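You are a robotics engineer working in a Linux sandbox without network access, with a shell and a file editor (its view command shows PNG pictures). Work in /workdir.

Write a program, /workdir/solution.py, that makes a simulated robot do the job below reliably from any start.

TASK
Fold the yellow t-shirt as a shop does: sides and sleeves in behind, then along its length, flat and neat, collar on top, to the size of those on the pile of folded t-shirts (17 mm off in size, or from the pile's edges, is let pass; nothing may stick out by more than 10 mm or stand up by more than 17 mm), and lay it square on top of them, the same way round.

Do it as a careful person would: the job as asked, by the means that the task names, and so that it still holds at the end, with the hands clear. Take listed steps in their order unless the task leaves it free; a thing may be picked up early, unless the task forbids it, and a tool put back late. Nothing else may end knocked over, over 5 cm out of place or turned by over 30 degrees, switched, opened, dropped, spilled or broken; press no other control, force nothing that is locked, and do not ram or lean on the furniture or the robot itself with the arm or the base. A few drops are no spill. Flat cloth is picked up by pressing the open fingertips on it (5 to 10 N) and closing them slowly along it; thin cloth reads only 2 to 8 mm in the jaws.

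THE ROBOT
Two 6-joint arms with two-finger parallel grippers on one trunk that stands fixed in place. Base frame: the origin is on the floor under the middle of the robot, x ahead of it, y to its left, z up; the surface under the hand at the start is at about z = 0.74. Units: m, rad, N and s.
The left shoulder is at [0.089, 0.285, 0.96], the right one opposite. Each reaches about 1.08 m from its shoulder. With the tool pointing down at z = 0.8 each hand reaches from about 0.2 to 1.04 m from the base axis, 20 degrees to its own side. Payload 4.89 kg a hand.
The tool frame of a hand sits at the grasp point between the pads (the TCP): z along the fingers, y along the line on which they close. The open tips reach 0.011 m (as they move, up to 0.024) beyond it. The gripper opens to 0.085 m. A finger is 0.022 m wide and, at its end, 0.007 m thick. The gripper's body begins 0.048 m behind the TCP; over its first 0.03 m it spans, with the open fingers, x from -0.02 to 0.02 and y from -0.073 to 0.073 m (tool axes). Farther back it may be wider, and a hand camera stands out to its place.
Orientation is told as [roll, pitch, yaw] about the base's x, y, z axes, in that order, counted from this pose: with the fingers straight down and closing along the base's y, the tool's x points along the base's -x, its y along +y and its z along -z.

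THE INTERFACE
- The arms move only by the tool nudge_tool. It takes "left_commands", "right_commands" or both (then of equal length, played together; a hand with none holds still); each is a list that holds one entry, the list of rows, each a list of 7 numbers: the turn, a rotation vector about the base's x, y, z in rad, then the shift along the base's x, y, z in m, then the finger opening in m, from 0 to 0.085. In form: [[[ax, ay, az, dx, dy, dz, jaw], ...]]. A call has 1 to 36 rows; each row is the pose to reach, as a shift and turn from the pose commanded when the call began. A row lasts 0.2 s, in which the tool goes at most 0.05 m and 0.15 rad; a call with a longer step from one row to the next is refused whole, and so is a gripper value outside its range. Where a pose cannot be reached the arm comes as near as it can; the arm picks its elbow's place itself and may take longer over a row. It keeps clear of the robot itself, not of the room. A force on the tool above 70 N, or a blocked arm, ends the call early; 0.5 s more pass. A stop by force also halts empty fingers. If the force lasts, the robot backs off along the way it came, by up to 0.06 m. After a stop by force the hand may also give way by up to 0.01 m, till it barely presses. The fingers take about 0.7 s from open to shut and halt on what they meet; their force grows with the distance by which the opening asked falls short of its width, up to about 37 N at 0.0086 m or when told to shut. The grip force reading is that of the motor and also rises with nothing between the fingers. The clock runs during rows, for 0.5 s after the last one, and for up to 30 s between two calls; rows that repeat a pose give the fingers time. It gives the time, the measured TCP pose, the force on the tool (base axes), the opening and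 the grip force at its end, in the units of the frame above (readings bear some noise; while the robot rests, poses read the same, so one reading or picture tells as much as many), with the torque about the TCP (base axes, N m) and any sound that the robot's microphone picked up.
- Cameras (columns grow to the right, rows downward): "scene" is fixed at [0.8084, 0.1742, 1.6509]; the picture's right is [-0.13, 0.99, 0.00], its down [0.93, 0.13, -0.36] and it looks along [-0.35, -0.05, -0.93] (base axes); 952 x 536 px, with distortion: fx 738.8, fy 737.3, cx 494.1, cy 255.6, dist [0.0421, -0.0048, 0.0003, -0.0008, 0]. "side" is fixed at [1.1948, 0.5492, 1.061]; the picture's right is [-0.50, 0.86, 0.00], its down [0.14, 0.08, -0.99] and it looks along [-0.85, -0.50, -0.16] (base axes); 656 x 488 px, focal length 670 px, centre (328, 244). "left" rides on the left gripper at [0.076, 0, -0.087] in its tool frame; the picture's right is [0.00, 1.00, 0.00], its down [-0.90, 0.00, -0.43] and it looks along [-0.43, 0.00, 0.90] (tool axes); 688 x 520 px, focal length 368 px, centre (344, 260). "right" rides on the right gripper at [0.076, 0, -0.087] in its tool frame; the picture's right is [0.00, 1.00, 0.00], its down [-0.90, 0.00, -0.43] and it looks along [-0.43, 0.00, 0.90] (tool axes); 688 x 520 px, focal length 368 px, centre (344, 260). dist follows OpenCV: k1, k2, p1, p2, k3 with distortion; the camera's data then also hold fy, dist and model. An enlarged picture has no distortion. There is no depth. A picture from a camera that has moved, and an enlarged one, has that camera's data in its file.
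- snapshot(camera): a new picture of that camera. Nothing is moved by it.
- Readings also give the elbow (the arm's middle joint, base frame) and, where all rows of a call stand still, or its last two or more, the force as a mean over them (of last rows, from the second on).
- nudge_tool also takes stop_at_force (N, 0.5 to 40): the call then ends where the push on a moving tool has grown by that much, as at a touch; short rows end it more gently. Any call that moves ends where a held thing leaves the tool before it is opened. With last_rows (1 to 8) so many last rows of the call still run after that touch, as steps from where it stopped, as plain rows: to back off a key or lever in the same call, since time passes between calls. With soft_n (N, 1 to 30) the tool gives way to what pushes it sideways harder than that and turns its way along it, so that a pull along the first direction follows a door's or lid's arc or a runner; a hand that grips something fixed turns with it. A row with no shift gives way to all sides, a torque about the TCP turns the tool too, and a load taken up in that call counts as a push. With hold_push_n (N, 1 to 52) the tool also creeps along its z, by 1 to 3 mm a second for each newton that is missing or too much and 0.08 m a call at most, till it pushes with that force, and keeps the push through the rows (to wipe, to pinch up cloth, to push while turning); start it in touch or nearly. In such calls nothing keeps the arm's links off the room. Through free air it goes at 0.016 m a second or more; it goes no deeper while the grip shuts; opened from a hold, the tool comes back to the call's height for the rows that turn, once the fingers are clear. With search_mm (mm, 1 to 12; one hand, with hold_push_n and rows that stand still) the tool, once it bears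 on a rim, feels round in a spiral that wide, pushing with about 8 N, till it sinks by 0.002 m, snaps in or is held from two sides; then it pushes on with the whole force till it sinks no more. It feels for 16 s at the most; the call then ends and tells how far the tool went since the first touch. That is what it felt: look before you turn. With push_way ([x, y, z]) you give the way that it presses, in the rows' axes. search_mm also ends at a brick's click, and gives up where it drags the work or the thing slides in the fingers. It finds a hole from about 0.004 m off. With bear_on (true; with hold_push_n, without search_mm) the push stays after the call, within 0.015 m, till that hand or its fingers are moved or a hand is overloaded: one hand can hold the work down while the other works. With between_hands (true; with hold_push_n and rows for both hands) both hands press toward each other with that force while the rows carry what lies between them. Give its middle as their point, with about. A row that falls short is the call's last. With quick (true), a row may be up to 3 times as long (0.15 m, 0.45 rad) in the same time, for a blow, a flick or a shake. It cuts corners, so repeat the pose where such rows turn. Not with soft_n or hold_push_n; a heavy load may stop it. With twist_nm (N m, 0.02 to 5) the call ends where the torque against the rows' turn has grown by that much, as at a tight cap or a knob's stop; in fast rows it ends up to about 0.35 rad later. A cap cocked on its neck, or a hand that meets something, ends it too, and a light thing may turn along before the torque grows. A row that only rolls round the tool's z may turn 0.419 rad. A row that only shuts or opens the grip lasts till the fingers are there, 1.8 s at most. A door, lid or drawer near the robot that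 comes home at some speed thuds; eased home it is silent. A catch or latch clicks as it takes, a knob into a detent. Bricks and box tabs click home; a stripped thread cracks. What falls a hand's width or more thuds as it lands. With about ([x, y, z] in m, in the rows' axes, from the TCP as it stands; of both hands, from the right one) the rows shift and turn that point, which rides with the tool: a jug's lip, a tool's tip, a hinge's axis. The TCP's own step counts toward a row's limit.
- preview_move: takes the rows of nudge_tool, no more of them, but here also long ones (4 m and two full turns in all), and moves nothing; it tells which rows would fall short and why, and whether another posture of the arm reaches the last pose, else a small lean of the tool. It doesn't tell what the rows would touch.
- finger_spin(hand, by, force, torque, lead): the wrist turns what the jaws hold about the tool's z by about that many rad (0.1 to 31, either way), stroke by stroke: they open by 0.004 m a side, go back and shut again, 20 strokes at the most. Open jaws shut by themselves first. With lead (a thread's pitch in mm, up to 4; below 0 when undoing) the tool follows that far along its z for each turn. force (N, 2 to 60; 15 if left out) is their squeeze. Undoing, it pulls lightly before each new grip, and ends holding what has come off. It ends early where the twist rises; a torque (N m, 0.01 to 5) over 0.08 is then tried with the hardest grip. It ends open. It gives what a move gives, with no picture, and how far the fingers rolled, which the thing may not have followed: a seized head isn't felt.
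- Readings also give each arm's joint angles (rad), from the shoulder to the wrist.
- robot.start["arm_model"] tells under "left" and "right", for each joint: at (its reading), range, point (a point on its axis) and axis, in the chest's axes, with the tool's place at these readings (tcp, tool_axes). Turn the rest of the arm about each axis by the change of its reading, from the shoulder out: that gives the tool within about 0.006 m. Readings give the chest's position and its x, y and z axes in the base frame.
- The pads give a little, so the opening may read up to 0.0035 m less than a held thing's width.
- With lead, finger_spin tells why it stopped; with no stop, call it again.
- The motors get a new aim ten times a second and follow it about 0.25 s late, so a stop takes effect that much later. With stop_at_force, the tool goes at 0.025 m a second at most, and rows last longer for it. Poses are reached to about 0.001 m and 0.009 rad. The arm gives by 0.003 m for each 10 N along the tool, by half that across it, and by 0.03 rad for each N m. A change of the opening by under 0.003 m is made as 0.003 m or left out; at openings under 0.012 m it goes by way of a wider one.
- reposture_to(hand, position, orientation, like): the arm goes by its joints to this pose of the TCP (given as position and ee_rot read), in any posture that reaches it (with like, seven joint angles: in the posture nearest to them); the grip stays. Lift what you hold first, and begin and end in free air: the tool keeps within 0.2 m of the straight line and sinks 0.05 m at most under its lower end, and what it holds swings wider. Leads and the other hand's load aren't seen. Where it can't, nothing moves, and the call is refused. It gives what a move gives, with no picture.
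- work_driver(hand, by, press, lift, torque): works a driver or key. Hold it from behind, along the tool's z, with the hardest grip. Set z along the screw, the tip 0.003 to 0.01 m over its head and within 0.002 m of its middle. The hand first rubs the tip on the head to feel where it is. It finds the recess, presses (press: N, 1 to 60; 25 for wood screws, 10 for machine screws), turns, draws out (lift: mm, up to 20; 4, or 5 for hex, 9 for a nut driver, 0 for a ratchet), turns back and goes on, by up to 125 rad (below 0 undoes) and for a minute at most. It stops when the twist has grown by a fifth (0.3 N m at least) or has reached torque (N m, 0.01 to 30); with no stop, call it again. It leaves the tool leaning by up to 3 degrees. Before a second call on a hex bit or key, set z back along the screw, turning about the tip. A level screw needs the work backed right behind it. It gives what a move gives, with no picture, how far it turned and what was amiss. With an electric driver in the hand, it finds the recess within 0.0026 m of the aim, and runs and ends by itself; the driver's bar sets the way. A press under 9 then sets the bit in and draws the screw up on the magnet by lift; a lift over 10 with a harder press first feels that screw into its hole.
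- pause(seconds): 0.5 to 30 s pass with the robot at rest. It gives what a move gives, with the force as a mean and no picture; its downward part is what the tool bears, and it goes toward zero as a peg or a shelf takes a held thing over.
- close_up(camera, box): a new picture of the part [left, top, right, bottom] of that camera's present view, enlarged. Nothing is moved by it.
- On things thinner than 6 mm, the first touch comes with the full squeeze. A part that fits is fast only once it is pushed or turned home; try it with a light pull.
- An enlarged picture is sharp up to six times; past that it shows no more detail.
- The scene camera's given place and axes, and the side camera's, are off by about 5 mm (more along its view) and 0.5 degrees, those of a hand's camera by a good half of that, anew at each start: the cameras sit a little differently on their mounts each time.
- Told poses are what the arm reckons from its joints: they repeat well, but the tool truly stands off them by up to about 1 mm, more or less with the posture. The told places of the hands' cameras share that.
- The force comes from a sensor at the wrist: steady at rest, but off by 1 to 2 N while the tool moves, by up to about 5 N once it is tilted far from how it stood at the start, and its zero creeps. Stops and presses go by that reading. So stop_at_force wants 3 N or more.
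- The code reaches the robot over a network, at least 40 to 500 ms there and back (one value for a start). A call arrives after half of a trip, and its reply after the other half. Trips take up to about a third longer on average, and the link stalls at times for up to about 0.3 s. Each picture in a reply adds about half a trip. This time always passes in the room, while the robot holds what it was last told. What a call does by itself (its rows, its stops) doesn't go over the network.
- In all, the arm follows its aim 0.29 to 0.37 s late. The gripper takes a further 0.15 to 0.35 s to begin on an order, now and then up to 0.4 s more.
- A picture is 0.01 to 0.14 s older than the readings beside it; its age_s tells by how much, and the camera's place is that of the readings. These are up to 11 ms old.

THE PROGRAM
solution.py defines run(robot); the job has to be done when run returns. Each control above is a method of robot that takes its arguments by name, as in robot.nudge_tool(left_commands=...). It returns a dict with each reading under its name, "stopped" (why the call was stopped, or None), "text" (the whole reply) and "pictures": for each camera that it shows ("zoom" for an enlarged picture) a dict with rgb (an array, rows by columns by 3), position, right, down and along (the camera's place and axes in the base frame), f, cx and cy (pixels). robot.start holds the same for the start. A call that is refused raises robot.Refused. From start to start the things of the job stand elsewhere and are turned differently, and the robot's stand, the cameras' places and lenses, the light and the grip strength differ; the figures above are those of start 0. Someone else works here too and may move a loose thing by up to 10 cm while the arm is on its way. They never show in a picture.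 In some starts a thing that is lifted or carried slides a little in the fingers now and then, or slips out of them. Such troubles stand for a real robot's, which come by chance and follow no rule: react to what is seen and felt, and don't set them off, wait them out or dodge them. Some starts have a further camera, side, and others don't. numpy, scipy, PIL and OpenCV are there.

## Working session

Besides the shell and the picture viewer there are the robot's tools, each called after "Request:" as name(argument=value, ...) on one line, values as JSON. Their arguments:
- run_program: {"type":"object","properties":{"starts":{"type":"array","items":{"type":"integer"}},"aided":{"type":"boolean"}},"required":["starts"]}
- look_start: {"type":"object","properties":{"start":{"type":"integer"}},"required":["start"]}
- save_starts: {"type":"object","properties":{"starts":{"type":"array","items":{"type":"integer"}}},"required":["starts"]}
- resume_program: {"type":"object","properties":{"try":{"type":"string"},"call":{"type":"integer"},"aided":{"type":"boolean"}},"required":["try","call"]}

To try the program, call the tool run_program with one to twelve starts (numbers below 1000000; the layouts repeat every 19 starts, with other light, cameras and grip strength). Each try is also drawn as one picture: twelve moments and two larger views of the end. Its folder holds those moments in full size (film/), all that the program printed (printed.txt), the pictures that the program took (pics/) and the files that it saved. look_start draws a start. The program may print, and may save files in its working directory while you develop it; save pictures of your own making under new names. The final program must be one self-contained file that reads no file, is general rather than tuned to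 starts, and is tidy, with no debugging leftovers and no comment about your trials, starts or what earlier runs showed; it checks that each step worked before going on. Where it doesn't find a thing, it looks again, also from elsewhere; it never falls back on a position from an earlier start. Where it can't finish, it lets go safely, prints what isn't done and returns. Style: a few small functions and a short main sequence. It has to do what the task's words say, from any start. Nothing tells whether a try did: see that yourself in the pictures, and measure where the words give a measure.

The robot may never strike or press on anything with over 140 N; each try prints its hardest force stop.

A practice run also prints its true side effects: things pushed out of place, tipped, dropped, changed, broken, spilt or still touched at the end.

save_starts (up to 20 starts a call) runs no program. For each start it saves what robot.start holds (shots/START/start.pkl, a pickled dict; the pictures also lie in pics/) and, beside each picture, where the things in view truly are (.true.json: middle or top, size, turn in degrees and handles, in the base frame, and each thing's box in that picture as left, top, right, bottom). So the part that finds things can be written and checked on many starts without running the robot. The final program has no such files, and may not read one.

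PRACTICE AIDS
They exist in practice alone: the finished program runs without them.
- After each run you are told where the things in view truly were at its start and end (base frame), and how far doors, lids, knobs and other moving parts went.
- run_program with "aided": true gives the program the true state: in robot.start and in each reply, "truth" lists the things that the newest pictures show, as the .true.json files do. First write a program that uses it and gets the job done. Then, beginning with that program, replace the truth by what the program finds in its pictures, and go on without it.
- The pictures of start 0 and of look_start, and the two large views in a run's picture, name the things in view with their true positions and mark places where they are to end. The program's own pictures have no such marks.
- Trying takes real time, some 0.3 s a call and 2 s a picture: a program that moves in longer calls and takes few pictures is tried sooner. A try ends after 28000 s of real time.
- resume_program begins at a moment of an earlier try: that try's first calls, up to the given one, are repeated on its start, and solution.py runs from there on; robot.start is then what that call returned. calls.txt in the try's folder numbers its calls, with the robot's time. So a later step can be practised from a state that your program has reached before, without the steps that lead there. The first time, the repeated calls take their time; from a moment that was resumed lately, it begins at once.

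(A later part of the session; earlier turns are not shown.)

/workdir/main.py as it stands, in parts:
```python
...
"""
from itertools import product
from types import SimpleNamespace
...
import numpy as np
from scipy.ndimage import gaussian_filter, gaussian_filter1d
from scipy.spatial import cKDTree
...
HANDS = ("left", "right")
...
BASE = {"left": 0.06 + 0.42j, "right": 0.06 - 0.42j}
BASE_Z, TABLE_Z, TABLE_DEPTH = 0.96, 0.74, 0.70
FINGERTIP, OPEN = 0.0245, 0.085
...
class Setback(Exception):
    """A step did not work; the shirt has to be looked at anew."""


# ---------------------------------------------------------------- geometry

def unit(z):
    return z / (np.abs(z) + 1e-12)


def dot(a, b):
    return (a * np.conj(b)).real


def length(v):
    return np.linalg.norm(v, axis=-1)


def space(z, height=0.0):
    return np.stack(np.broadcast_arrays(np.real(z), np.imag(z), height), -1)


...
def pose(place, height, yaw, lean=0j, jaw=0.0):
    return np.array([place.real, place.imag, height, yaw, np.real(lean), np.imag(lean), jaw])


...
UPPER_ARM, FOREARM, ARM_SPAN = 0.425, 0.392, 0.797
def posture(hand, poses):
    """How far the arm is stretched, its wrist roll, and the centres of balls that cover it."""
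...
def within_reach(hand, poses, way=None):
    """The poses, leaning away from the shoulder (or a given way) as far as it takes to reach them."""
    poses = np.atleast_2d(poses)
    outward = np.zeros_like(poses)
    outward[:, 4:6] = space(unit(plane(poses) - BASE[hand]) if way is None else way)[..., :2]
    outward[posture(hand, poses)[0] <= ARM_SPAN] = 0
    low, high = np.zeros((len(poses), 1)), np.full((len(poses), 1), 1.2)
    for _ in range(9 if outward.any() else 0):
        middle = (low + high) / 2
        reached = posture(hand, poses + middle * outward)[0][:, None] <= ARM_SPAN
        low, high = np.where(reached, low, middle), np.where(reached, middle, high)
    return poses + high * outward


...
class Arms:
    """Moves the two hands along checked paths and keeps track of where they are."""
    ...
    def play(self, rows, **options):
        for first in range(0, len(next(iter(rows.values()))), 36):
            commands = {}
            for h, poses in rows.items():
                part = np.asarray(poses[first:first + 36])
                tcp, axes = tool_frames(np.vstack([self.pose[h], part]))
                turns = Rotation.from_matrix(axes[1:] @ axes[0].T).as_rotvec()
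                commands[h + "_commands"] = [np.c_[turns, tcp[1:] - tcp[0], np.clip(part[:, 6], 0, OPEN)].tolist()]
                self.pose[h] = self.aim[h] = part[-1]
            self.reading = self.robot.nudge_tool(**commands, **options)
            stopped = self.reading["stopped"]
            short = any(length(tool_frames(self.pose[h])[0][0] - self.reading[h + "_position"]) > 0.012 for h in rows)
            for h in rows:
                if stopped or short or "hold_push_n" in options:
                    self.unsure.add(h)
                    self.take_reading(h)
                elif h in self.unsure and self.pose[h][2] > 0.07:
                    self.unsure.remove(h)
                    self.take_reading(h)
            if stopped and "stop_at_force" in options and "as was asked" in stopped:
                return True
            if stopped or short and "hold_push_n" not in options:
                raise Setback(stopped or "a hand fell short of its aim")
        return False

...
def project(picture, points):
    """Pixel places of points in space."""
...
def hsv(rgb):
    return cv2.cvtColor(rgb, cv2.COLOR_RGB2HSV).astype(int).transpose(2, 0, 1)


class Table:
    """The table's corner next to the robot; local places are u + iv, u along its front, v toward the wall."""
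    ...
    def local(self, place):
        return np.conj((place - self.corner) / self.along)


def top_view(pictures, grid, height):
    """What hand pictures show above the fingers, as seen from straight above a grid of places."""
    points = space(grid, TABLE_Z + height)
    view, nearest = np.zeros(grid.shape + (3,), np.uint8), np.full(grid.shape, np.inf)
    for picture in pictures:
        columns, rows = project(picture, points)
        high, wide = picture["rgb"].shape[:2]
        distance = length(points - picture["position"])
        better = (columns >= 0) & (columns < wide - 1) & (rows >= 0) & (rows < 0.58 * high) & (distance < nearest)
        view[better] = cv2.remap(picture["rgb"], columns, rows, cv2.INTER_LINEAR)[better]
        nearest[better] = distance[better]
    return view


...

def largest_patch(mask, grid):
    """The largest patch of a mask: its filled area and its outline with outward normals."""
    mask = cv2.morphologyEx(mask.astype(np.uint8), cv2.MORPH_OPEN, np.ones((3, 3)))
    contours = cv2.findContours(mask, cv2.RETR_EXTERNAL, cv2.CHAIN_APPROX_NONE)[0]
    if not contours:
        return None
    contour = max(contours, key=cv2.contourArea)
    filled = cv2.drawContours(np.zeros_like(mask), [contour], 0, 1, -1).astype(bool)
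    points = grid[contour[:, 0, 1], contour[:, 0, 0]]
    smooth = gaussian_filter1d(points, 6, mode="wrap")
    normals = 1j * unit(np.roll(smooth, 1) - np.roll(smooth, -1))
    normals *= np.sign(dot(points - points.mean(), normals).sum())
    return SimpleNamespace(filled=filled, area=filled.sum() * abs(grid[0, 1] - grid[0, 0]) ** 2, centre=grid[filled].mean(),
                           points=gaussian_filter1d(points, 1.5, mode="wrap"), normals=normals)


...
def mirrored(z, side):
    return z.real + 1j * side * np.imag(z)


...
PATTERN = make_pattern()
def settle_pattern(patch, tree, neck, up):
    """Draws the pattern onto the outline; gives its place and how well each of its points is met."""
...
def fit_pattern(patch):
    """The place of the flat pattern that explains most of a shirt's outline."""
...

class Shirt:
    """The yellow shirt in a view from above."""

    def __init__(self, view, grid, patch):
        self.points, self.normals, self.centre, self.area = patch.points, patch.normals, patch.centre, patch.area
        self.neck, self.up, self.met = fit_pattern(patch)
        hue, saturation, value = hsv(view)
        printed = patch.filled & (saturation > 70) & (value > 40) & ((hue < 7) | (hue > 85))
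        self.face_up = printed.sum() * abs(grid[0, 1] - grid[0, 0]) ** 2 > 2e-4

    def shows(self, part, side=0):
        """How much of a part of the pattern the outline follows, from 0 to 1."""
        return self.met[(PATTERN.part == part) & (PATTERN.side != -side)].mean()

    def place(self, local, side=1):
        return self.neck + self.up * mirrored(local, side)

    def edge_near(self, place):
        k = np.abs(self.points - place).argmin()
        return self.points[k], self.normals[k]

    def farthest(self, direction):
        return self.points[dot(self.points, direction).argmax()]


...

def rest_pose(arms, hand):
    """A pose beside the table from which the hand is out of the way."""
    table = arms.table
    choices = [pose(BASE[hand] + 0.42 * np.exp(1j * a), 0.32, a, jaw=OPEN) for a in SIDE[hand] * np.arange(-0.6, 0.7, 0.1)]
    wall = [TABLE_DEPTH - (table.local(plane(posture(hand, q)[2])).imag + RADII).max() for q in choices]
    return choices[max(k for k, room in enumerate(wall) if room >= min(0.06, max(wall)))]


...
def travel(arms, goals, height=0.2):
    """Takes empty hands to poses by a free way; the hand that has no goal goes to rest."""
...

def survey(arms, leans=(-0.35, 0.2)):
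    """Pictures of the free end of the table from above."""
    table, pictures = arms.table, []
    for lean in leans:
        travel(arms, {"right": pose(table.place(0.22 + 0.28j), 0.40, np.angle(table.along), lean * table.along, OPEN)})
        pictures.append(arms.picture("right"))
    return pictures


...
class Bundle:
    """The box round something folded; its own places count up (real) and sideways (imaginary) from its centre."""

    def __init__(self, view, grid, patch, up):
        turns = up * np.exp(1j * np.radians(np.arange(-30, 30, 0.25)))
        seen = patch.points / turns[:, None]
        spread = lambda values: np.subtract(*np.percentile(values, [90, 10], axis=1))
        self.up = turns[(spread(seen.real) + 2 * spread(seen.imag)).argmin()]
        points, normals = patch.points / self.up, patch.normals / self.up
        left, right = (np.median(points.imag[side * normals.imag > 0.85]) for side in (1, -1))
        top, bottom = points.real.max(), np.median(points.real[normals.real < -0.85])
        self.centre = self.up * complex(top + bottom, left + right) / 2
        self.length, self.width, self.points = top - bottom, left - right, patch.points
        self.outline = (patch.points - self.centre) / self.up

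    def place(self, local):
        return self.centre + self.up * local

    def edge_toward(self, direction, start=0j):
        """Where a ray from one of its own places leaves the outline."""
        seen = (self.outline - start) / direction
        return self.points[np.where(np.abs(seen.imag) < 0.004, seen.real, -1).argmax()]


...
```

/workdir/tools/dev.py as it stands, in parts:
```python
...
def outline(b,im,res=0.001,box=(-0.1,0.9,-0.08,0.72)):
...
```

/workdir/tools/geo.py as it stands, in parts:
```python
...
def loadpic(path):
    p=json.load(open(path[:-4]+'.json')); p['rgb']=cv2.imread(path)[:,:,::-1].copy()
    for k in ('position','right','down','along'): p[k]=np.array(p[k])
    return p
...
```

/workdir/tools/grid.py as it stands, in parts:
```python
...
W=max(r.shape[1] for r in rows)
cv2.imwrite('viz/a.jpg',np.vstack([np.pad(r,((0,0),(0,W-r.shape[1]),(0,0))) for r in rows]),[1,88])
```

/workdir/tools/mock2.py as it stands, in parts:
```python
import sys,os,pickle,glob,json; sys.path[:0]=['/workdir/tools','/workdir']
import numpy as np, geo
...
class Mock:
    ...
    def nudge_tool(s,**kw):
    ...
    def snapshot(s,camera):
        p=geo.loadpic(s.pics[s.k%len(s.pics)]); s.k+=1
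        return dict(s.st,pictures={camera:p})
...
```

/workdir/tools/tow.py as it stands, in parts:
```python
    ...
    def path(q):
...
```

```bash
cd /workdir && python3 - <<'EOF'
s=open('main.py').read()
head=s[:s.index('def top_view(')]
head=head.replace("from itertools import product","from itertools import permutations, product")
head=head.replace('''            self.reading = self.robot.nudge_tool(**commands, **options)
''','''            self.reading = self.robot.nudge_tool(**commands, **options)
''')
pattern=s[s.index('def largest_patch('):s.index('class Shirt:')]
looking=s[s.index('def rest_pose('):s.index('def survey(')]
open('/tmp/head.py','w').write(head); open('/tmp/pattern.py','w').write(pattern); open('/tmp/looking.py','w').write(looking)
EOF
cat > /tmp/p1.py <<'EOF'
def top_view(pictures, grid, height):
    """What hand pictures show beyond and between the open fingers, as seen from straight above a grid of places."""
    points = space(grid, TABLE_Z + height)
    view, nearest = np.zeros(grid.shape + (3,), np.uint8), np.full(grid.shape, np.inf)
    for picture in pictures:
        columns, rows = project(picture, points)
        high, wide = picture["rgb"].shape[:2]
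        beyond = (columns >= 0) & (columns < wide - 1) & (rows >= 0) & (rows < 0.58 * high)
        between = (np.abs(columns - wide / 2) < 0.17 * wide) & (rows >= 0) & (rows < 0.92 * high)
        distance = length(points - picture["position"]) + ~beyond
        better = (beyond | between) & (distance < nearest)
        view[better] = cv2.remap(picture["rgb"], columns, rows, cv2.INTER_LINEAR)[better]
        nearest[better] = distance[better]
    return view


def tints(view):
    """Log ratios red to green (real) and green to blue (imaginary), which shade does not change."""
    light = np.log(cv2.GaussianBlur(view, (0, 0), 0.8) + 4.0)
    return light[..., 0] - light[..., 1] + 1j * (light[..., 1] - light[..., 2])


def is_yellow(view):
    tint = tints(view)
    return (tint.imag - tint.real > 0.25) & (tint.real > 0.08)


EOF
cat > /tmp/p2.py <<'EOF'
def stitching(view, grid, patch):
    """How clearly a line of stitches runs beside each point of the outline."""
    light = np.log(1 + view[..., :2].sum(2).astype(np.float32))
    places = patch.points[:, None] - np.arange(0.001, 0.024, 0.001) * patch.normals[:, None]
    rows, columns = (((places - grid[0, 0]) / (end - grid[0, 0])).real.astype(np.float32) for end in (grid[1, 0], grid[0, 1]))
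    band = cv2.remap(light, columns, rows, cv2.INTER_LINEAR)
    valley = np.minimum(np.minimum(band[:, :-6], band[:, 6:]) - band[:, 3:-3], 0.12)
    return gaussian_filter1d(maximum_filter1d(valley, 3, axis=1), 8, axis=0, mode="wrap").max(1)


class Shirt:
    """The yellow shirt in a view from above; one that was seen before is followed from where it lay."""

    def __init__(self, view, grid, patch, before=None):
        self.points, self.normals, self.centre, self.area = patch.points, patch.normals, patch.centre, patch.area
        self.neck, self.up, self.met = (settle_pattern(patch, cKDTree(space(patch.points)), before.neck, before.up)
                                        if before else fit_pattern(patch))
        self.match, self.stitched = self.met @ PATTERN.weight, stitching(view, grid, patch)
        self.hem_corners = {side: self.points[dot(self.points, self.up * (-1 + 0.8j * side)).argmax()] for side in (1, -1)}
        hue, saturation, value = hsv(view)
        printed = patch.filled & (saturation > 70) & (value > 40) & ((hue < 7) | (hue > 85))
        self.face_up = printed.mean() / patch.filled.mean() * self.area > 2e-4

    def shows(self, part, side=0):
        """How much of a part of the pattern the outline follows, from 0 to 1."""
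        return self.met[(PATTERN.part == part) & (PATTERN.side != -side)].mean()

    def lies_flat(self):
        collar = min(self.shows(part, side) for part in ("neck", "shoulder") for side in (1, -1))
        return collar > 0.6 and self.match > 220 and self.area > 0.127 and abs(self.hem_corners[1] - self.hem_corners[-1]) > 0.24

    def place(self, local, side=1):
        return self.neck + self.up * mirrored(local, side)

    def edge_near(self, place):
        return self.points[np.abs(self.points - place).argmin()]

    def corners(self):
        """The outline's corners as (place, outward normal, merit); sharp and hemmed ones count most."""
        bulge = dot(2 * self.points - np.roll(self.points, 25) - np.roll(self.points, -25), self.normals)
        merit = bulge + np.minimum(0.07, maximum_filter1d(self.stitched, 51, mode="wrap"))
        found = (bulge > 0.008) & (bulge == maximum_filter1d(bulge, 41, mode="wrap"))
        return list(zip(self.points[found], self.normals[found], merit[found]))


class Box:
    """The box round something folded; its own places count up (real) and sideways (imaginary) from its centre."""

    def __init__(self, patch, up):
        turns = up * np.exp(1j * np.radians(np.arange(-30, 30, 0.25)))
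        seen = patch.points / turns[:, None]
        along, across = (np.subtract(*np.percentile(values, [90, 10], axis=1)) for values in (seen.real, seen.imag))
        self.up = turns[(along + 2 * across).argmin()]
        points, normals = patch.points / self.up, patch.normals / self.up
        left, right = (np.median(points.imag[side * normals.imag > 0.85]) for side in (1, -1))
        top, bottom = points.real.max(), np.median(points.real[normals.real < -0.85])
        self.centre = self.up * complex(top + bottom, left + right) / 2
        self.length, self.width, self.points = top - bottom, left - right, patch.points
        self.outline = (patch.points - self.centre) / self.up

    def place(self, local):
        return self.centre + self.up * local

    def edge_toward(self, direction, start=0j):
        """Where a ray from one of its own places leaves the outline."""
        seen = (self.outline - start) / direction
        return self.points[np.where(np.abs(seen.imag) < 0.004, seen.real, -1).argmax()]

    def sticks_out(self):
        return max(np.abs(self.outline.imag).max() - self.width / 2, -self.outline.real.min() - self.length / 2)


# ---------------------------------------------------------------- looking about

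EOF
cat > /tmp/p3.py <<'EOF'
def nearest_hand(place):
    return min(HANDS, key=lambda h: abs(place - BASE[h]))


def survey(arms, leans):
    """Pictures from above the free end of the table, looking along it."""
    table, pictures = arms.table, []
    for lean in leans:
        travel(arms, {"right": pose(table.place(0.22 + 0.28j), 0.40, np.angle(table.along), lean * table.along, OPEN)})
        pictures.append(arms.picture("right"))
    return pictures


def look_down_on(arms, place, aside=0.0):
    """A picture of a place, from as nearly above it as the nearer hand can get."""
    hand = nearest_hand(place)
    way, leans = unit(place - BASE[hand]), np.arange(-0.19, 0.9, 0.02)
    tips = (0.076 - 0.1115j + 0.46j * np.exp(0.19j)) * np.exp(1j * leans)
    poses = [pose(place + (tip.real + 1j * aside) * way, tip.imag, np.angle(way), lean * way, OPEN) for lean, tip in zip(leans, tips)]
    travel(arms, {hand: poses[np.maximum(posture(hand, poses)[0], ARM_SPAN - 0.02).argmin()]})
    return arms.picture(hand)


def see_yellow(arms, height, expected=None):
    """The view, its grid and the yellow patch in it; a small patch is looked at from above it."""
    grid = arms.table.place(np.add.outer(np.arange(1.0, -0.1, -0.001), 1j * np.arange(-0.08, 0.72, 0.001)))
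    for leans in ((-0.35, 0.2), (-0.6, 0.0, 0.55)):
        pictures = survey(arms, leans)
        patch = largest_patch(is_yellow(top_view(pictures, grid, height)), grid)
        if patch and patch.area > 0.01:
            if patch.area < 0.06:
                pictures.append(look_down_on(arms, patch.centre))
            view = top_view(pictures, grid, height)
            return view, grid, largest_patch(is_yellow(view), grid)
    raise Unable("the yellow t-shirt is not to be seen")


def see_shirt(arms, before=None):
    return Shirt(*see_yellow(arms, 0.003), before)


def find_pile(arms):
    """Roughly where the pile is, with the tints of its top and of the bare table."""
    grid = arms.table.place(np.add.outer(np.arange(0.1, 1.2, 0.004), 1j * np.arange(0.02, 0.68, 0.004)))
    in_reach = np.minimum(*(np.abs(grid - BASE[h]) for h in HANDS)) < 1.08
    for lean in (0.55, 0.3, 0.75, 0.0):
        view = top_view(survey(arms, [lean]), grid, 0.03)
        tint, seen = tints(view), view.any(2) & in_reach
        bare = median(tint[seen])
        coloured = seen & (np.abs(tint - bare) > 0.25) & ~is_yellow(view)
        patch = largest_patch(cv2.morphologyEx(coloured.astype(np.uint8), cv2.MORPH_OPEN, np.ones((7, 7))), grid)
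        if patch and patch.area > 0.02:
            return patch.centre, median(tint[patch.filled]), bare
    raise Unable("the pile is not to be seen")


def see_pile(arms):
    """The box round the pile's top shirt, its collar up, and the pile's height as two views tell it."""
    centre, colour, bare = find_pile(arms)
    pictures = [look_down_on(arms, centre, aside) for aside in (-0.05, 0.05)]
    grid = centre + np.add.outer(np.arange(-0.22, 0.22, 0.001), 1j * np.arange(-0.22, 0.22, 0.001))

    def top_shirt(views, height):
        patch = largest_patch(np.abs(tints(top_view(views, grid, height)) - colour) < 0.5 * abs(bare - colour), grid)
        if not patch or patch.area < 0.02:
            raise Setback("the pile is not where it was")
        return patch

    low, high = (top_shirt(pictures[:1], h).centre - top_shirt(pictures[1:], h).centre for h in (0.0, 0.06))
    height = 0.06 * (low / (low - high)).real
    patch = top_shirt(pictures, height)
    (x, y), sides, angle = cv2.minAreaRect(space(patch.points)[:, :2].astype(np.float32))
    axis = np.exp(1j * np.radians(angle)) * (1 if sides[0] > sides[1] else 1j)
    ends = {up: np.abs(patch.points - complex(x, y) - up * max(sides) / 2).min() for up in (axis, -axis)}
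    pile = Box(patch, max(ends, key=ends.get))
    pile.height = height + 0.008
    return pile


EOF
cat /tmp/head.py /tmp/p1.py /tmp/pattern.py /tmp/p2.py /tmp/looking.py /tmp/p3.py > main.py
python3 - <<'EOF'
s=open('/workdir/main.py').read()
s=s.replace("import gaussian_filter, gaussian_filter1d","import gaussian_filter, gaussian_filter1d, maximum_filter1d")
s=s.replace('''looked at anew."""
''','''looked at anew."""


class Unable(Exception):
    """The job cannot be carried on."""
''')
s=s.replace('''def space(z''','''def median(z):
    return complex(np.median(z.real), np.median(z.imag))


def space(z''')
open('/workdir/main.py','w').write(s)
EOF
cat > solution.py <<'EOF'
import sys,json,pickle; sys.path.insert(0,'/workdir')
from main import *
def run(robot):
    arms=Arms(robot,Table([robot.start['pictures'][c] for c in ('scene','left','right')]))
    pile=see_pile(arms); shirt=see_yellow(arms,0.003)
    pickle.dump(dict(pile=pile,shirt=shirt),open('seen.pkl','wb'))
    look_down_on(arms,pile.centre); r=robot.snapshot(camera='scene')
    json.dump(r.get('truth'),open('truth.json','w'))
EOF
python3 -c "import main"
```

```text
(no output)
```

Request:
run_program(starts=[2,3,4,5,6,7,8,9,10,12,13,18], aided=true)

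```text
start 2: the program ran to its end; ended at 24 s after 15 calls; force stops 0; side effects: none; picture: runs/025_start2/film.png
truly, at the start (base frame, m): yellow t-shirt middle [0.706, 0.119, 0.766], its own corners (two of the hem, then the upper outer ends) [[0.712, 0.101, 0.741], [0.737, 0.163, 0.741], [0.753, 0.202, 0.745], [0.687, 0.022, 0.741]], the middle of its top edge [0.798, 0.189, 0.741], 24% lying open
truly, at the end (base frame, m): yellow t-shirt middle [0.706, 0.119, 0.766], its own corners (two of the hem, then the upper outer ends) [[0.712, 0.101, 0.741], [0.737, 0.163, 0.741], [0.753, 0.202, 0.745], [0.687, 0.022, 0.741]], the middle of its top edge [0.798, 0.189, 0.741], 24% lying open; folded blue t-shirt middle [0.839, 0.322, 0.771], turned -120.0 degrees; folded green t-shirt middle [0.855, 0.324, 0.75], turned -123.0 degrees; cotton reel middle [1.025, 0.522, 0.758], turned 45.0 degrees

start 3: the program ran to its end; ended at 24 s after 15 calls; force stops 0; side effects: none; picture: runs/025_start3/film.png
truly, at the start (base frame, m): yellow t-shirt middle [0.713, 0.102, 0.766], its own corners (two of the hem, then the upper outer ends) [[0.718, 0.084, 0.741], [0.744, 0.146, 0.741], [0.759, 0.185, 0.745], [0.694, 0.005, 0.741]], the middle of its top edge [0.804, 0.171, 0.741], 24% lying open
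truly, at the end (base frame, m): yellow t-shirt middle [0.713, 0.102, 0.766], its own corners (two of the hem, then the upper outer ends) [[0.718, 0.084, 0.741], [0.744, 0.146, 0.741], [0.759, 0.185, 0.745], [0.694, 0.005, 0.741]], the middle of its top edge [0.804, 0.171, 0.741], 24% lying open; folded blue t-shirt middle [0.971, 0.313, 0.771], turned -145.0 degrees; folded green t-shirt middle [0.976, 0.304, 0.75], turned -147.0 degrees; cotton reel middle [1.06, 0.487, 0.758], turned 45.0 degrees; needle case middle [1.128, 0.435, 0.768], turned 45.0 degrees; plastic bobbin middle [1.013, 0.539, 0.746], turned 45.0 degrees; cotton reel middle [1.101, 0.528, 0.758], turned 45.0 degrees

start 4: the program ran to its end; ended at 27 s after 15 calls; force stops 0; side effects: none; picture: runs/025_start4/film.png
truly, at the start (base frame, m): yellow t-shirt middle [0.712, -0.006, 0.766], its own corners (two of the hem, then the upper outer ends) [[0.713, -0.025, 0.741], [0.751, 0.03, 0.741], [0.775, 0.065, 0.745], [0.673, -0.097, 0.741]], the middle of its top edge [0.816, 0.043, 0.741], 24% lying open
truly, at the end (base frame, m): yellow t-shirt middle [0.712, -0.006, 0.766], its own corners (two of the hem, then the upper outer ends) [[0.713, -0.025, 0.741], [0.751, 0.03, 0.741], [0.775, 0.065, 0.745], [0.673, -0.097, 0.741]], the middle of its top edge [0.816, 0.043, 0.741], 24% lying open; folded blue t-shirt middle [0.916, 0.231, 0.771], turned -125.0 degrees; folded green t-shirt middle [0.932, 0.232, 0.75], turned -127.0 degrees

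start 5: the program ran to its end; ended at 27 s after 15 calls; force stops 0; side effects: none; picture: runs/025_start5/film.png
truly, at the start (base frame, m): yellow t-shirt middle [0.642, -0.463, 0.766], its own corners (two of the hem, then the upper outer ends) [[0.634, -0.479, 0.741], [0.695, -0.452, 0.741], [0.733, -0.434, 0.745], [0.562, -0.521, 0.741]], the middle of its top edge [0.757, -0.474, 0.741], 24% lying open
truly, at the end (base frame, m): yellow t-shirt middle [0.642, -0.463, 0.766], its own corners (two of the hem, then the upper outer ends) [[0.634, -0.479, 0.741], [0.695, -0.452, 0.741], [0.733, -0.434, 0.745], [0.562, -0.521, 0.741]], the middle of its top edge [0.757, -0.474, 0.741], 24% lying open; folded blue t-shirt middle [0.92, -0.391, 0.771], turned 153.0 degrees; folded green t-shirt middle [0.924, -0.4, 0.75], turned 151.0 degrees; cotton reel middle [1.144, -0.355, 0.758], turned 0.0 degrees; needle case middle [1.155, -0.44, 0.768], turned 0.0 degrees

start 6: the program ran to its end; ended at 21 s after 15 calls; force stops 0; side effects: none; picture: runs/025_start6/film.png
truly, at the start (base frame, m): yellow t-shirt middle [0.577, -0.101, 0.766], its own corners (two of the hem, then the upper outer ends) [[0.577, -0.12, 0.741], [0.62, -0.069, 0.741], [0.646, -0.036, 0.745], [0.531, -0.189, 0.741]], the middle of its top edge [0.685, -0.062, 0.741], 24% lying open
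truly, at the end (base frame, m): yellow t-shirt middle [0.577, -0.101, 0.766], its own corners (two of the hem, then the upper outer ends) [[0.577, -0.12, 0.741], [0.62, -0.069, 0.741], [0.646, -0.036, 0.745], [0.531, -0.189, 0.741]], the middle of its top edge [0.685, -0.062, 0.741], 24% lying open; folded blue t-shirt middle [0.953, -0.186, 0.771], turned -172.0 degrees; folded green t-shirt middle [0.964, -0.198, 0.75], turned -174.0 degrees; needle case middle [1.155, -0.19, 0.768], turned 0.0 degrees; cotton reel middle [1.144, -0.105, 0.758], turned 0.0 degrees

start 7: the program ran to its end; ended at 23 s after 15 calls; force stops 0; side effects: none; picture: runs/025_start7/film.png
truly, at the start (base frame, m): yellow t-shirt middle [0.575, -0.216, 0.766], its own corners (two of the hem, then the upper outer ends) [[0.563, -0.231, 0.741], [0.629, -0.218, 0.741], [0.67, -0.21, 0.745], [0.484, -0.254, 0.741]], the middle of its top edge [0.684, -0.255, 0.741], 24% lying open
truly, at the end (base frame, m): yellow t-shirt middle [0.575, -0.216, 0.766], its own corners (two of the hem, then the upper outer ends) [[0.563, -0.231, 0.741], [0.629, -0.218, 0.741], [0.67, -0.21, 0.745], [0.484, -0.254, 0.741]], the middle of its top edge [0.684, -0.255, 0.741], 24% lying open; folded blue t-shirt middle [0.919, -0.339, 0.771], turned -162.0 degrees; folded green t-shirt middle [0.93, -0.348, 0.75], turned -165.0 degrees; needle case middle [1.155, -0.29, 0.768], turned 0.0 degrees

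start 8: the program ran to its end; ended at 19 s after 15 calls; force stops 0; side effects: none; picture: runs/025_start8/film.png
truly, at the start (base frame, m): yellow t-shirt middle [0.655, -0.515, 0.766], its own corners (two of the hem, then the upper outer ends) [[0.657, -0.534, 0.741], [0.695, -0.479, 0.741], [0.719, -0.444, 0.745], [0.616, -0.606, 0.741]], the middle of its top edge [0.76, -0.467, 0.741], 24% lying open
truly, at the end (base frame, m): yellow t-shirt middle [0.655, -0.515, 0.766], its own corners (two of the hem, then the upper outer ends) [[0.657, -0.534, 0.741], [0.695, -0.479, 0.741], [0.719, -0.444, 0.745], [0.616, -0.606, 0.741]], the middle of its top edge [0.76, -0.467, 0.741], 24% lying open; folded blue t-shirt middle [0.971, -0.524, 0.771], turned 167.0 degrees; folded green t-shirt middle [0.97, -0.534, 0.75], turned 164.0 degrees

start 9: the program ran to its end; ended at 21 s after 15 calls; force stops 0; side effects: none; picture: runs/025_start9/film.png
truly, at the start (base frame, m): yellow t-shirt middle [0.603, -0.528, 0.766], its own corners (two of the hem, then the upper outer ends) [[0.591, -0.543, 0.741], [0.657, -0.53, 0.741], [0.698, -0.522, 0.745], [0.512, -0.566, 0.741]], the middle of its top edge [0.712, -0.567, 0.741], 24% lying open
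truly, at the end (base frame, m): yellow t-shirt middle [0.603, -0.528, 0.766], its own corners (two of the hem, then the upper outer ends) [[0.591, -0.543, 0.741], [0.657, -0.53, 0.741], [0.698, -0.522, 0.745], [0.512, -0.566, 0.741]], the middle of its top edge [0.712, -0.567, 0.741], 24% lying open; folded blue t-shirt middle [0.931, -0.453, 0.771], turned -164.0 degrees; folded green t-shirt middle [0.942, -0.462, 0.75], turned -166.0 degrees; needle case middle [1.155, -0.49, 0.768], turned 0.0 degrees; cotton reel middle [1.144, -0.405, 0.758], turned 0.0 degrees

start 10: the program ran to its end; ended at 25 s after 15 calls; force stops 0; side effects: none; picture: runs/025_start10/film.png
truly, at the start (base frame, m): yellow t-shirt middle [0.639, 0.127, 0.766], its own corners (two of the hem, then the upper outer ends) [[0.65, 0.111, 0.741], [0.654, 0.178, 0.741], [0.656, 0.22, 0.745], [0.653, 0.029, 0.741]], the middle of its top edge [0.703, 0.222, 0.741], 24% lying open
truly, at the end (base frame, m): yellow t-shirt middle [0.639, 0.127, 0.766], its own corners (two of the hem, then the upper outer ends) [[0.65, 0.111, 0.741], [0.654, 0.178, 0.741], [0.656, 0.22, 0.745], [0.653, 0.029, 0.741]], the middle of its top edge [0.703, 0.222, 0.741], 24% lying open; folded blue t-shirt middle [0.926, 0.241, 0.771], turned -121.0 degrees; folded green t-shirt middle [0.942, 0.242, 0.75], turned -123.0 degrees

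start 12: the program ran to its end; ended at 25 s after 15 calls; force stops 0; side effects: none; picture: runs/025_start12/film.png
truly, at the start (base frame, m): yellow t-shirt middle [0.781, 0.021, 0.766], its own corners (two of the hem, then the upper outer ends) [[0.784, 0.002, 0.741], [0.815, 0.061, 0.741], [0.835, 0.099, 0.745], [0.753, -0.074, 0.741]], the middle of its top edge [0.878, 0.081, 0.741], 24% lying open
truly, at the end (base frame, m): yellow t-shirt middle [0.781, 0.021, 0.766], its own corners (two of the hem, then the upper outer ends) [[0.784, 0.002, 0.741], [0.815, 0.061, 0.741], [0.835, 0.099, 0.745], [0.753, -0.074, 0.741]], the middle of its top edge [0.878, 0.081, 0.741], 24% lying open; folded blue t-shirt middle [0.954, 0.264, 0.771], turned -117.0 degrees; folded green t-shirt middle [0.968, 0.265, 0.75], turned -120.0 degrees; cotton reel middle [1.095, 0.452, 0.758], turned 45.0 degrees; plastic bobbin middle [1.048, 0.503, 0.746], turned 45.0 degrees

start 13: the program ran to its end; ended at 27 s after 15 calls; force stops 0; side effects: none; picture: runs/025_start13/film.png
truly, at the start (base frame, m): yellow t-shirt middle [0.694, 0.068, 0.766], its own corners (two of the hem, then the upper outer ends) [[0.696, 0.049, 0.741], [0.731, 0.107, 0.741], [0.752, 0.143, 0.745], [0.66, -0.025, 0.741]], the middle of its top edge [0.795, 0.123, 0.741], 24% lying open
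truly, at the end (base frame, m): yellow t-shirt middle [0.694, 0.068, 0.766], its own corners (two of the hem, then the upper outer ends) [[0.696, 0.049, 0.741], [0.731, 0.107, 0.741], [0.752, 0.143, 0.745], [0.66, -0.025, 0.741]], the middle of its top edge [0.795, 0.123, 0.741], 24% lying open; folded blue t-shirt middle [0.952, 0.238, 0.771], turned -153.0 degrees; folded green t-shirt middle [0.96, 0.233, 0.75], turned -156.0 degrees; cotton reel middle [1.095, 0.452, 0.758], turned 45.0 degrees

start 18: the program ran to its end; ended at 21 s after 15 calls; force stops 0; side effects: none; picture: runs/025_start18/film.png
truly, at the start (base frame, m): yellow t-shirt middle [0.704, -0.427, 0.766], its own corners (two of the hem, then the upper outer ends) [[0.698, -0.445, 0.741], [0.755, -0.409, 0.741], [0.79, -0.385, 0.745], [0.633, -0.496, 0.741]], the middle of its top edge [0.819, -0.422, 0.741], 24% lying open
truly, at the end (base frame, m): yellow t-shirt middle [0.704, -0.427, 0.766], its own corners (two of the hem, then the upper outer ends) [[0.698, -0.445, 0.741], [0.755, -0.409, 0.741], [0.79, -0.385, 0.745], [0.633, -0.496, 0.741]], the middle of its top edge [0.819, -0.422, 0.741], 24% lying open; folded blue t-shirt middle [0.912, -0.534, 0.771], turned -180.0 degrees; folded green t-shirt middle [0.916, -0.544, 0.75], turned 178.0 degrees
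```

```bash
cd /workdir && cat > /tmp/t_pile.py <<'EOF'
import sys,glob,re,pickle,json; sys.path[:0]=['/workdir/tools','/workdir']
from main import *
P={2:(.839,.322,-120),3:(.971,.313,-145),4:(.916,.231,-125),5:(.92,-.391,153),6:(.953,-.186,-172),7:(.919,-.339,-162),8:(.971,-.524,167),9:(.931,-.453,-164),10:(.926,.241,-121),12:(.954,.264,-117),13:(.952,.238,-153),18:(.912,-.534,-180),0:(.931,.26,-137),1:(.946,.327,-128),11:(.923,.245,-149),15:(.882,.325,-151)}
json.dump(P,open('tools/piles.json','w'))
def px(grid,z):
    a=(z-grid[0,0]); return int(round(dot(a,grid[0,1]-grid[0,0])/abs(grid[0,1]-grid[0,0])**2)),int(round(dot(a,grid[1,0]-grid[0,0])/abs(grid[1,0]-grid[0,0])**2))
ims=[]
for d in sorted(glob.glob('runs/025*'),key=lambda d:int(d.split('start')[1])):
    st=int(d.split('start')[1]); D=pickle.load(open(d+'/seen.pkl','rb')); p=D['pile']
    s=pickle.load(open(f'/workdir/shots/{st%19}/start.pkl','rb')); T=Table([s['pictures'][c] for c in ('scene','left','right')])
    c=complex(*P[st][:2]); up=1j*np.exp(1j*np.radians(P[st][2])); up*=np.sign(dot(up,T.back))
    h=nearest_hand(c); way=1j*up*np.sign(dot(1j*up,T.along))
    print(st,'err (up,side) mm',np.round(1000*(p.centre-c)/up,1),'turn %.1f size %.3f %.3f h %.3f'%(np.degrees(np.angle(p.up/up)),p.length,p.width,p.height),'local',np.round(T.local(c),2),'reach %.2f'%abs(c+0.065*way-BASE[h]),'arm angle %.0f'%np.degrees(np.angle((c-BASE[h])/way)),{h:np.round(T.local(BASE[h]),2) for h in HANDS})
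    view,grid,patch=D['shirt']; sh=Shirt(view,grid,patch); im=view.copy(); x,y=px(grid,patch.centre)
    C=sh.corners()
    for z,n,m in C: cv2.putText(im,'%d'%(1000*m),px(grid,z),0,0.5,(0,0,255),1)
    a,b=max(((a,b) for a in C for b in C),key=lambda t:abs(t[0][0]-t[1][0])+t[0][2]+t[1][2]); cv2.line(im,px(grid,a[0]),px(grid,b[0]),(255,0,0),1)
    ims.append(np.pad(im,((170,170),(170,170),(0,0)))[y:y+340,x:x+340,::-1])
cv2.imwrite('viz/a.jpg',np.vstack([np.hstack(ims[i:i+6]) for i in range(0,12,6)]),[1,92])
EOF
python3 /tmp/t_pile.py
```

```text
2 err (up,side) mm (-3.3-1j) turn -1.1 size 0.218 0.177 h 0.041 local (0.64+0.16j) reach 0.81 arm angle -67 {'left': np.complex128(0.16-0.46j), 'right': np.complex128(-0.44+0.13j)}
3 err (up,side) mm (0.2+0.5j) turn -1.2 size 0.219 0.178 h 0.035 local (0.72+0.22j) reach 0.97 arm angle -42 {'left': np.complex128(0.16-0.51j), 'right': np.complex128(-0.44+0.08j)}
4 err (up,side) mm (-5+2.2j) turn -1.9 size 0.218 0.176 h 0.041 local (0.62+0.23j) reach 0.90 arm angle -67 {'left': np.complex128(0.14-0.5j), 'right': np.complex128(-0.45+0.1j)}
5 err (up,side) mm (2.4-3.8j) turn -0.2 size 0.221 0.177 h 0.042 local (0.69+0.18j) reach 0.92 arm angle 29 {'left': np.complex128(-0.17-0.63j), 'right': np.complex128(-0.17+0.21j)}
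6 err (up,side) mm (3.1+3.7j) turn -3.8 size 0.225 0.182 h 0.035 local (0.72+0.24j) reach 0.99 arm angle 7 {'left': np.complex128(-0.17-0.37j), 'right': np.complex128(-0.17+0.47j)}
7 err (up,side) mm (1.4+0.5j) turn -2.9 size 0.222 0.180 h 0.032 local (0.68+0.29j) reach 0.93 arm angle -13 {'left': np.complex128(-0.17-0.47j), 'right': np.complex128(-0.17+0.37j)}
8 err (up,side) mm (-0.1+7.6j) turn -4.1 size 0.225 0.182 h 0.033 local (0.68+0.27j) reach 0.98 arm angle 6 {'left': np.complex128(-0.23-0.67j), 'right': np.complex128(-0.23+0.17j)}
9 err (up,side) mm (2.3+0.4j) turn -3.1 size 0.221 0.179 h 0.032 local (0.7+0.2j) reach 0.93 arm angle -18 {'left': np.complex128(-0.17-0.67j), 'right': np.complex128(-0.17+0.17j)}
10 err (up,side) mm (1.5-1.2j) turn -0.9 size 0.217 0.176 h 0.037 local (0.63+0.28j) reach 0.91 arm angle -71 {'left': np.complex128(0.14-0.45j), 'right': np.complex128(-0.45+0.15j)}
12 err (up,side) mm (-5.1+0.3j) turn 2.1 size 0.218 0.173 h 0.042 local (0.68+0.19j) reach 0.93 arm angle -73 {'left': np.complex128(0.16-0.55j), 'right': np.complex128(-0.44+0.04j)}
13 err (up,side) mm (-1+3.9j) turn -1.5 size 0.220 0.180 h 0.040 local (0.66+0.21j) reach 0.96 arm angle -39 {'left': np.complex128(0.16-0.55j), 'right': np.complex128(-0.44+0.04j)}
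18 err (up,side) mm (-1.5+7.6j) turn -0.2 size 0.220 0.179 h 0.032 local (0.63+0.28j) reach 0.92 arm angle -8 {'left': np.complex128(-0.23-0.67j), 'right': np.complex128(-0.23+0.17j)}
```

View /workdir/viz/a.jpg

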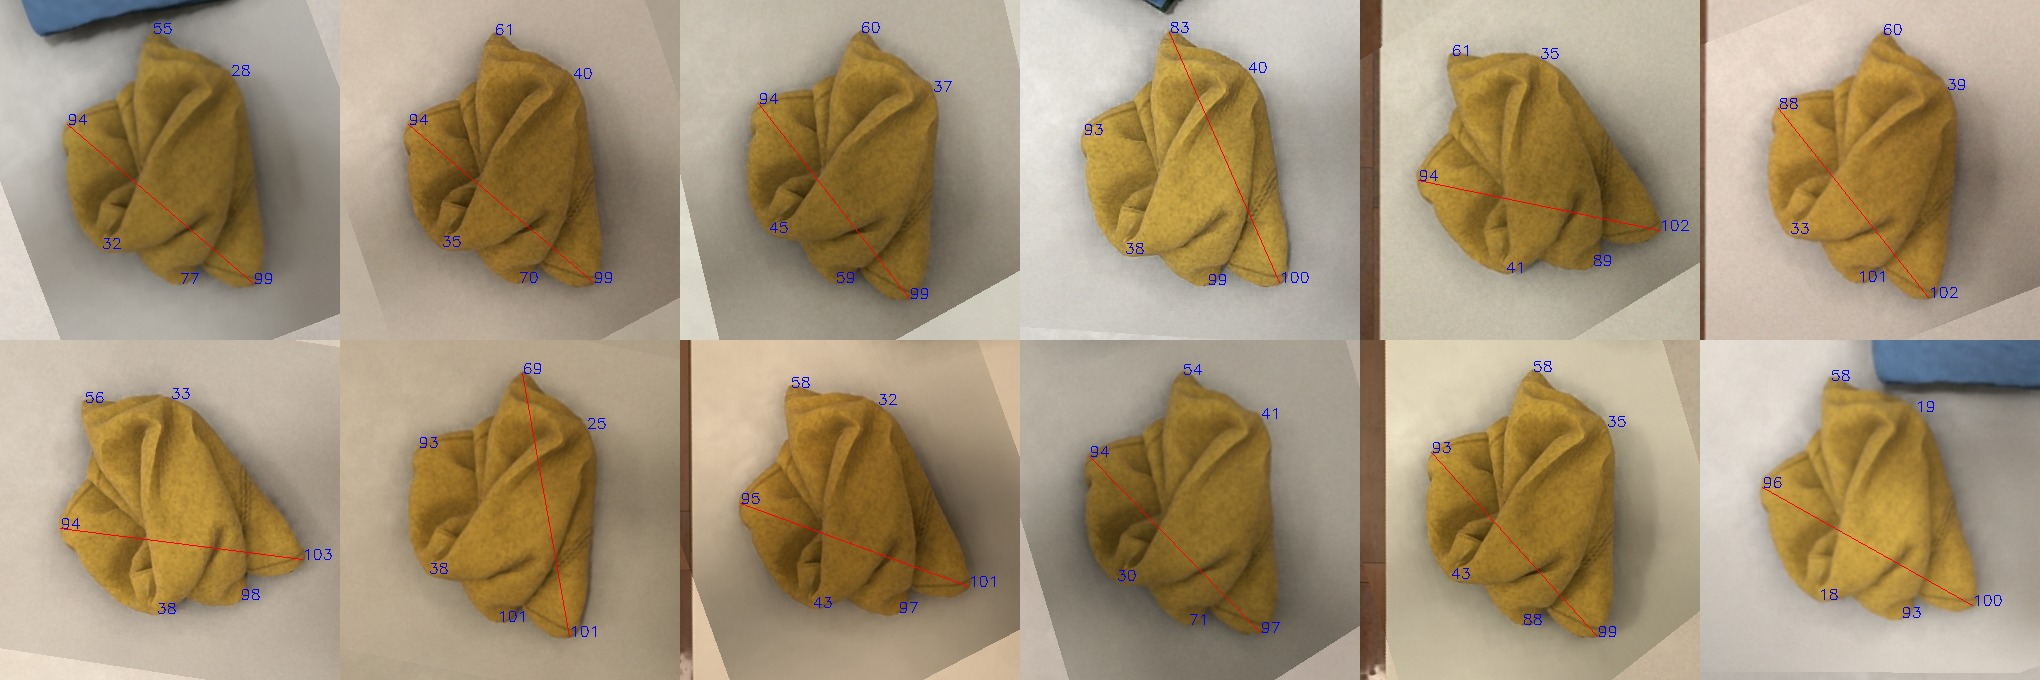

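```bash
cd /workdir && cat > /tmp/t_pile2.py <<'EOF'
import sys,glob,re,pickle,json; sys.path[:0]=['/workdir/tools','/workdir']
from main import *
import main,geo
P={int(k):v for k,v in json.load(open('tools/piles.json')).items()}
def px(grid,z):
    a=(z-grid[0,0]); return int(round(dot(a,grid[0,1]-grid[0,0])/abs(grid[0,1]-grid[0,0])**2)),int(round(dot(a,grid[1,0]-grid[0,0])/abs(grid[1,0]-grid[0,0])**2))
ims=[]
for d in sorted(glob.glob('runs/025*'),key=lambda d:int(d.split('start')[1])):
    st=int(d.split('start')[1])
    s=pickle.load(open(f'/workdir/shots/{st%19}/start.pkl','rb')); T=Table([s['pictures'][c] for c in ('scene','left','right')])
    pics=[geo.loadpic(f) for f in sorted(glob.glob(d+'/pics/*.png')) if '/000_' not in f]
    it=iter(pics); main.survey=lambda a,l:[next(it)]; main.look_down_on=lambda a,c,s=0:next(it)
    p=see_pile(SimpleNamespace(table=T))
    c=complex(*P[st][:2]); up=1j*np.exp(1j*np.radians(P[st][2])); up*=np.sign(dot(up,T.back))
    print(st,'err (up,side) mm',np.round(1000*(p.centre-c)/up,1),'turn %.1f size %.3f %.3f h %.3f'%(np.degrees(np.angle(p.up/up)),p.length,p.width,p.height))
    grid=c+up*np.add.outer(np.arange(0.15,-0.15,-0.0008),1j*np.arange(0.135,-0.135,-0.0008))
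    im=top_view(pics[1:3],grid,0.033)
    for z in p.points[::6]: cv2.circle(im,px(grid,z),1,(0,255,0),-1)
    cv2.polylines(im,[np.array([px(grid,c+up*(a*.1145+1j*b*.0945)) for a,b in ((1,1),(1,-1),(-1,-1),(-1,1))])],True,(255,0,0),1)
    cv2.putText(im,str(st),(4,14),0,0.5,(0,0,255),1); ims.append(im[...,::-1])
cv2.imwrite('viz/a.jpg',np.vstack([np.hstack(ims[i:i+6]) for i in range(0,12,6)]),[1,92])
EOF
python3 /tmp/t_pile2.py >/dev/null
```

```text
(no output)
```

View /workdir/viz/a.jpg

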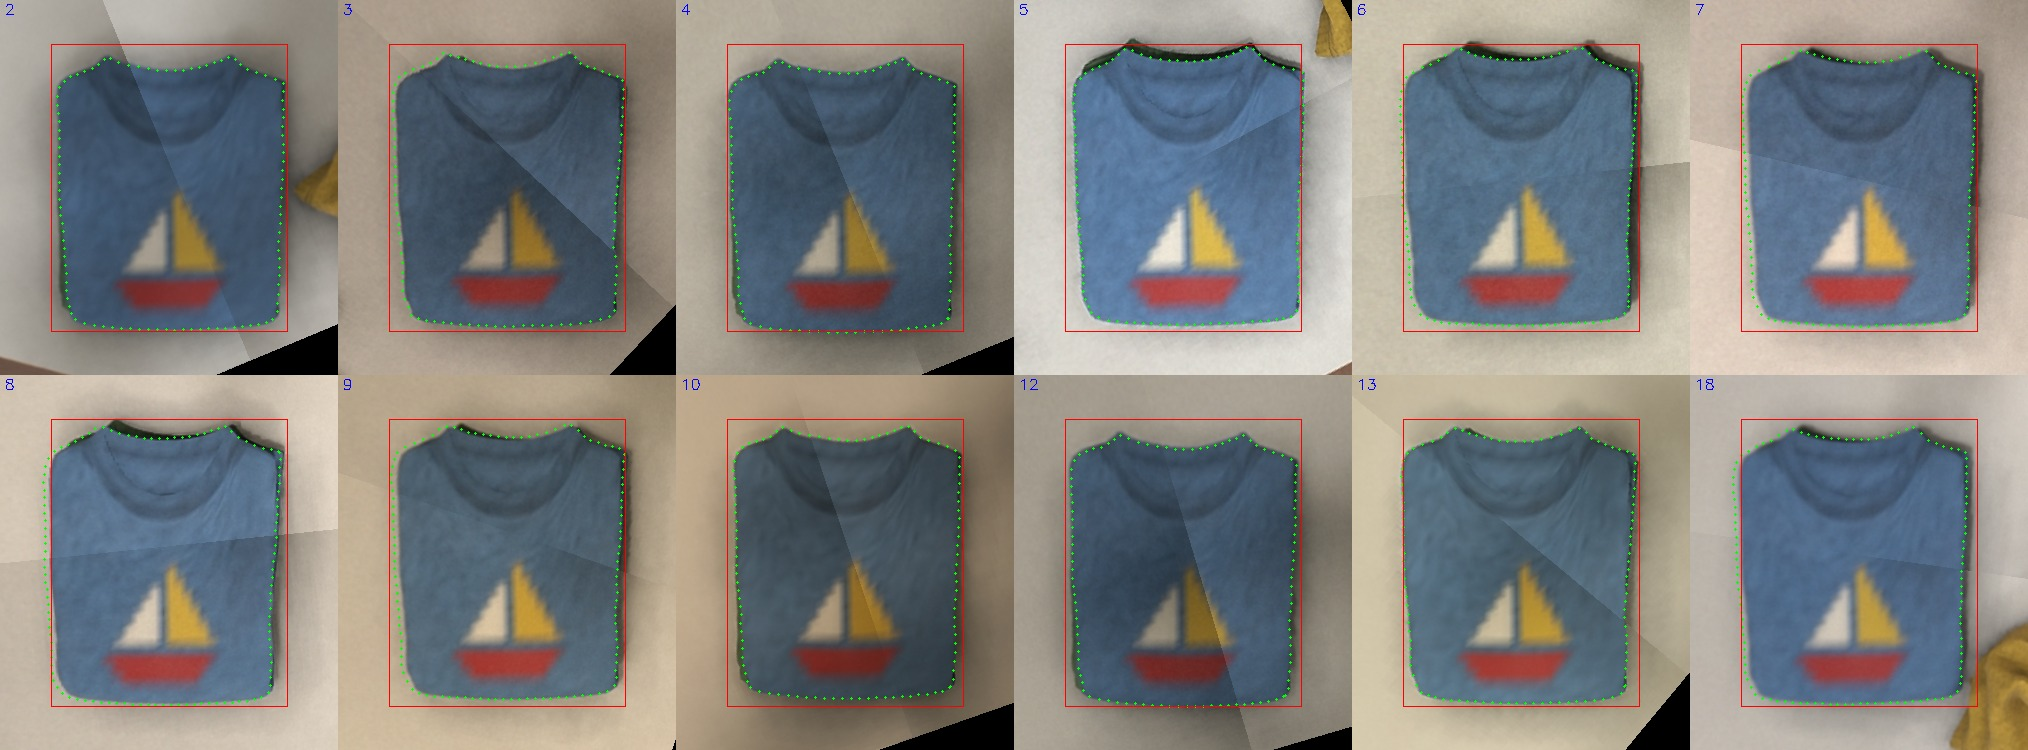

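```bash
cd /workdir && python3 - <<'EOF'
s=open('main.py').read()
a=s.index('def see_pile(')
s=s[:a]+'''def see_pile(arms):
    """The box round the pile's top shirt, its collar up, and the height at which two views of its top agree."""
    centre, colour, bare = find_pile(arms)
    pictures = [look_down_on(arms, centre, aside) for aside in (-0.05, 0.05)]
    grid = centre + np.add.outer(np.arange(-0.22, 0.22, 0.001), 1j * np.arange(-0.22, 0.22, 0.001))
    middle = grid[150:-150, 150:-150]
    height = min(np.arange(0.01, 0.13, 0.002),
                 key=lambda h: np.abs(np.subtract(*(tints(top_view([p], middle, h)) for p in pictures))).mean())
    view = top_view(pictures, grid, height - 0.008)
    alike, light = np.abs(tints(view) - colour) < 0.5 * abs(bare - colour), view.sum(2)
    patch = alike.any() and largest_patch(alike & (light > 0.55 * np.median(light[alike])), grid)
    if not patch or patch.area < 0.02:
        raise Setback("the pile is not where it was")
    (x, y), sides, angle = cv2.minAreaRect(space(patch.points)[:, :2].astype(np.float32))
    axis = np.exp(1j * np.radians(angle)) * (1 if sides[0] > sides[1] else 1j)
    notch = {up: np.abs(patch.points - complex(x, y) - up * max(sides) / 2).min() for up in (axis, -axis)}
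    pile = Box(patch, max(notch, key=notch.get))
    pile.height = height
    return pile


'''
old=s[s.index("        turns = up * np.exp(1j * np.radians(np.arange(-30, 30, 0.25)))"):s.index("        self.centre = self.up * complex(top + bottom")]
s=s.replace(old,'''        for slack in (0.6, 0.4, 0.3):
            slants = [np.angle(patch.normals / (up * edge)) for edge in (1j, -1j, -1)]
            facing = [np.abs(slant) < max(slack, np.sort(np.abs(slant))[20]) for slant in slants]
            up = up * np.exp(1j * np.median(np.add(*np.meshgrid(slants[0][facing[0]], slants[1][facing[1]]))) / 2)
        points = patch.points / up
        left, right, bottom = np.median(points.imag[facing[0]]), np.median(points.imag[facing[1]]), np.median(points.real[facing[2]])
        self.up, top = up, points.real.max()
''')
s=s.replace("up = up * np.exp(1j * np.median(np.add(*np.meshgrid(slants[0][facing[0]], slants[1][facing[1]]))) / 2)","up = up * np.exp(1j * np.dot([0.4, 0.4, 0.2], [slant[chosen].mean() for slant, chosen in zip(slants, facing)]))")
s=s.replace("merit = bulge + np.minimum(0.07, maximum_filter1d(self.stitched, 51, mode=\"wrap\"))","merit = bulge + np.minimum(0.13, 1.6 * maximum_filter1d(self.stitched, 41, mode=\"wrap\"))")
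open('main.py','w').write(s)
EOF
python3 /tmp/t_pile2.py; python3 /tmp/t_pile.py >/dev/null
```

```text
2 err (up,side) mm (-2.5-0.5j) turn 0.5 size 0.221 0.178 h 0.034
3 err (up,side) mm (0.1+1.6j) turn 0.2 size 0.219 0.178 h 0.032
4 err (up,side) mm (-3.8+3.5j) turn 0.8 size 0.220 0.177 h 0.034
5 err (up,side) mm (0.8-2.9j) turn 0.6 size 0.221 0.179 h 0.038
6 err (up,side) mm (1.5+5.7j) turn 0.4 size 0.221 0.180 h 0.034
7 err (up,side) mm (0.3+1.5j) turn 0.2 size 0.219 0.179 h 0.032
8 err (up,side) mm (-1.8+8.9j) turn -0.5 size 0.222 0.182 h 0.032
9 err (up,side) mm (1.1+1.8j) turn 0.6 size 0.219 0.178 h 0.030
10 err (up,side) mm (3.3+0j) turn 0.5 size 0.220 0.177 h 0.030
12 err (up,side) mm (-3.1+1.5j) turn 0.3 size 0.219 0.176 h 0.036
13 err (up,side) mm (-0.7+5.2j) turn 0.2 size 0.221 0.181 h 0.036
18 err (up,side) mm (-2.1+7.5j) turn 0.7 size 0.220 0.180 h 0.032
```

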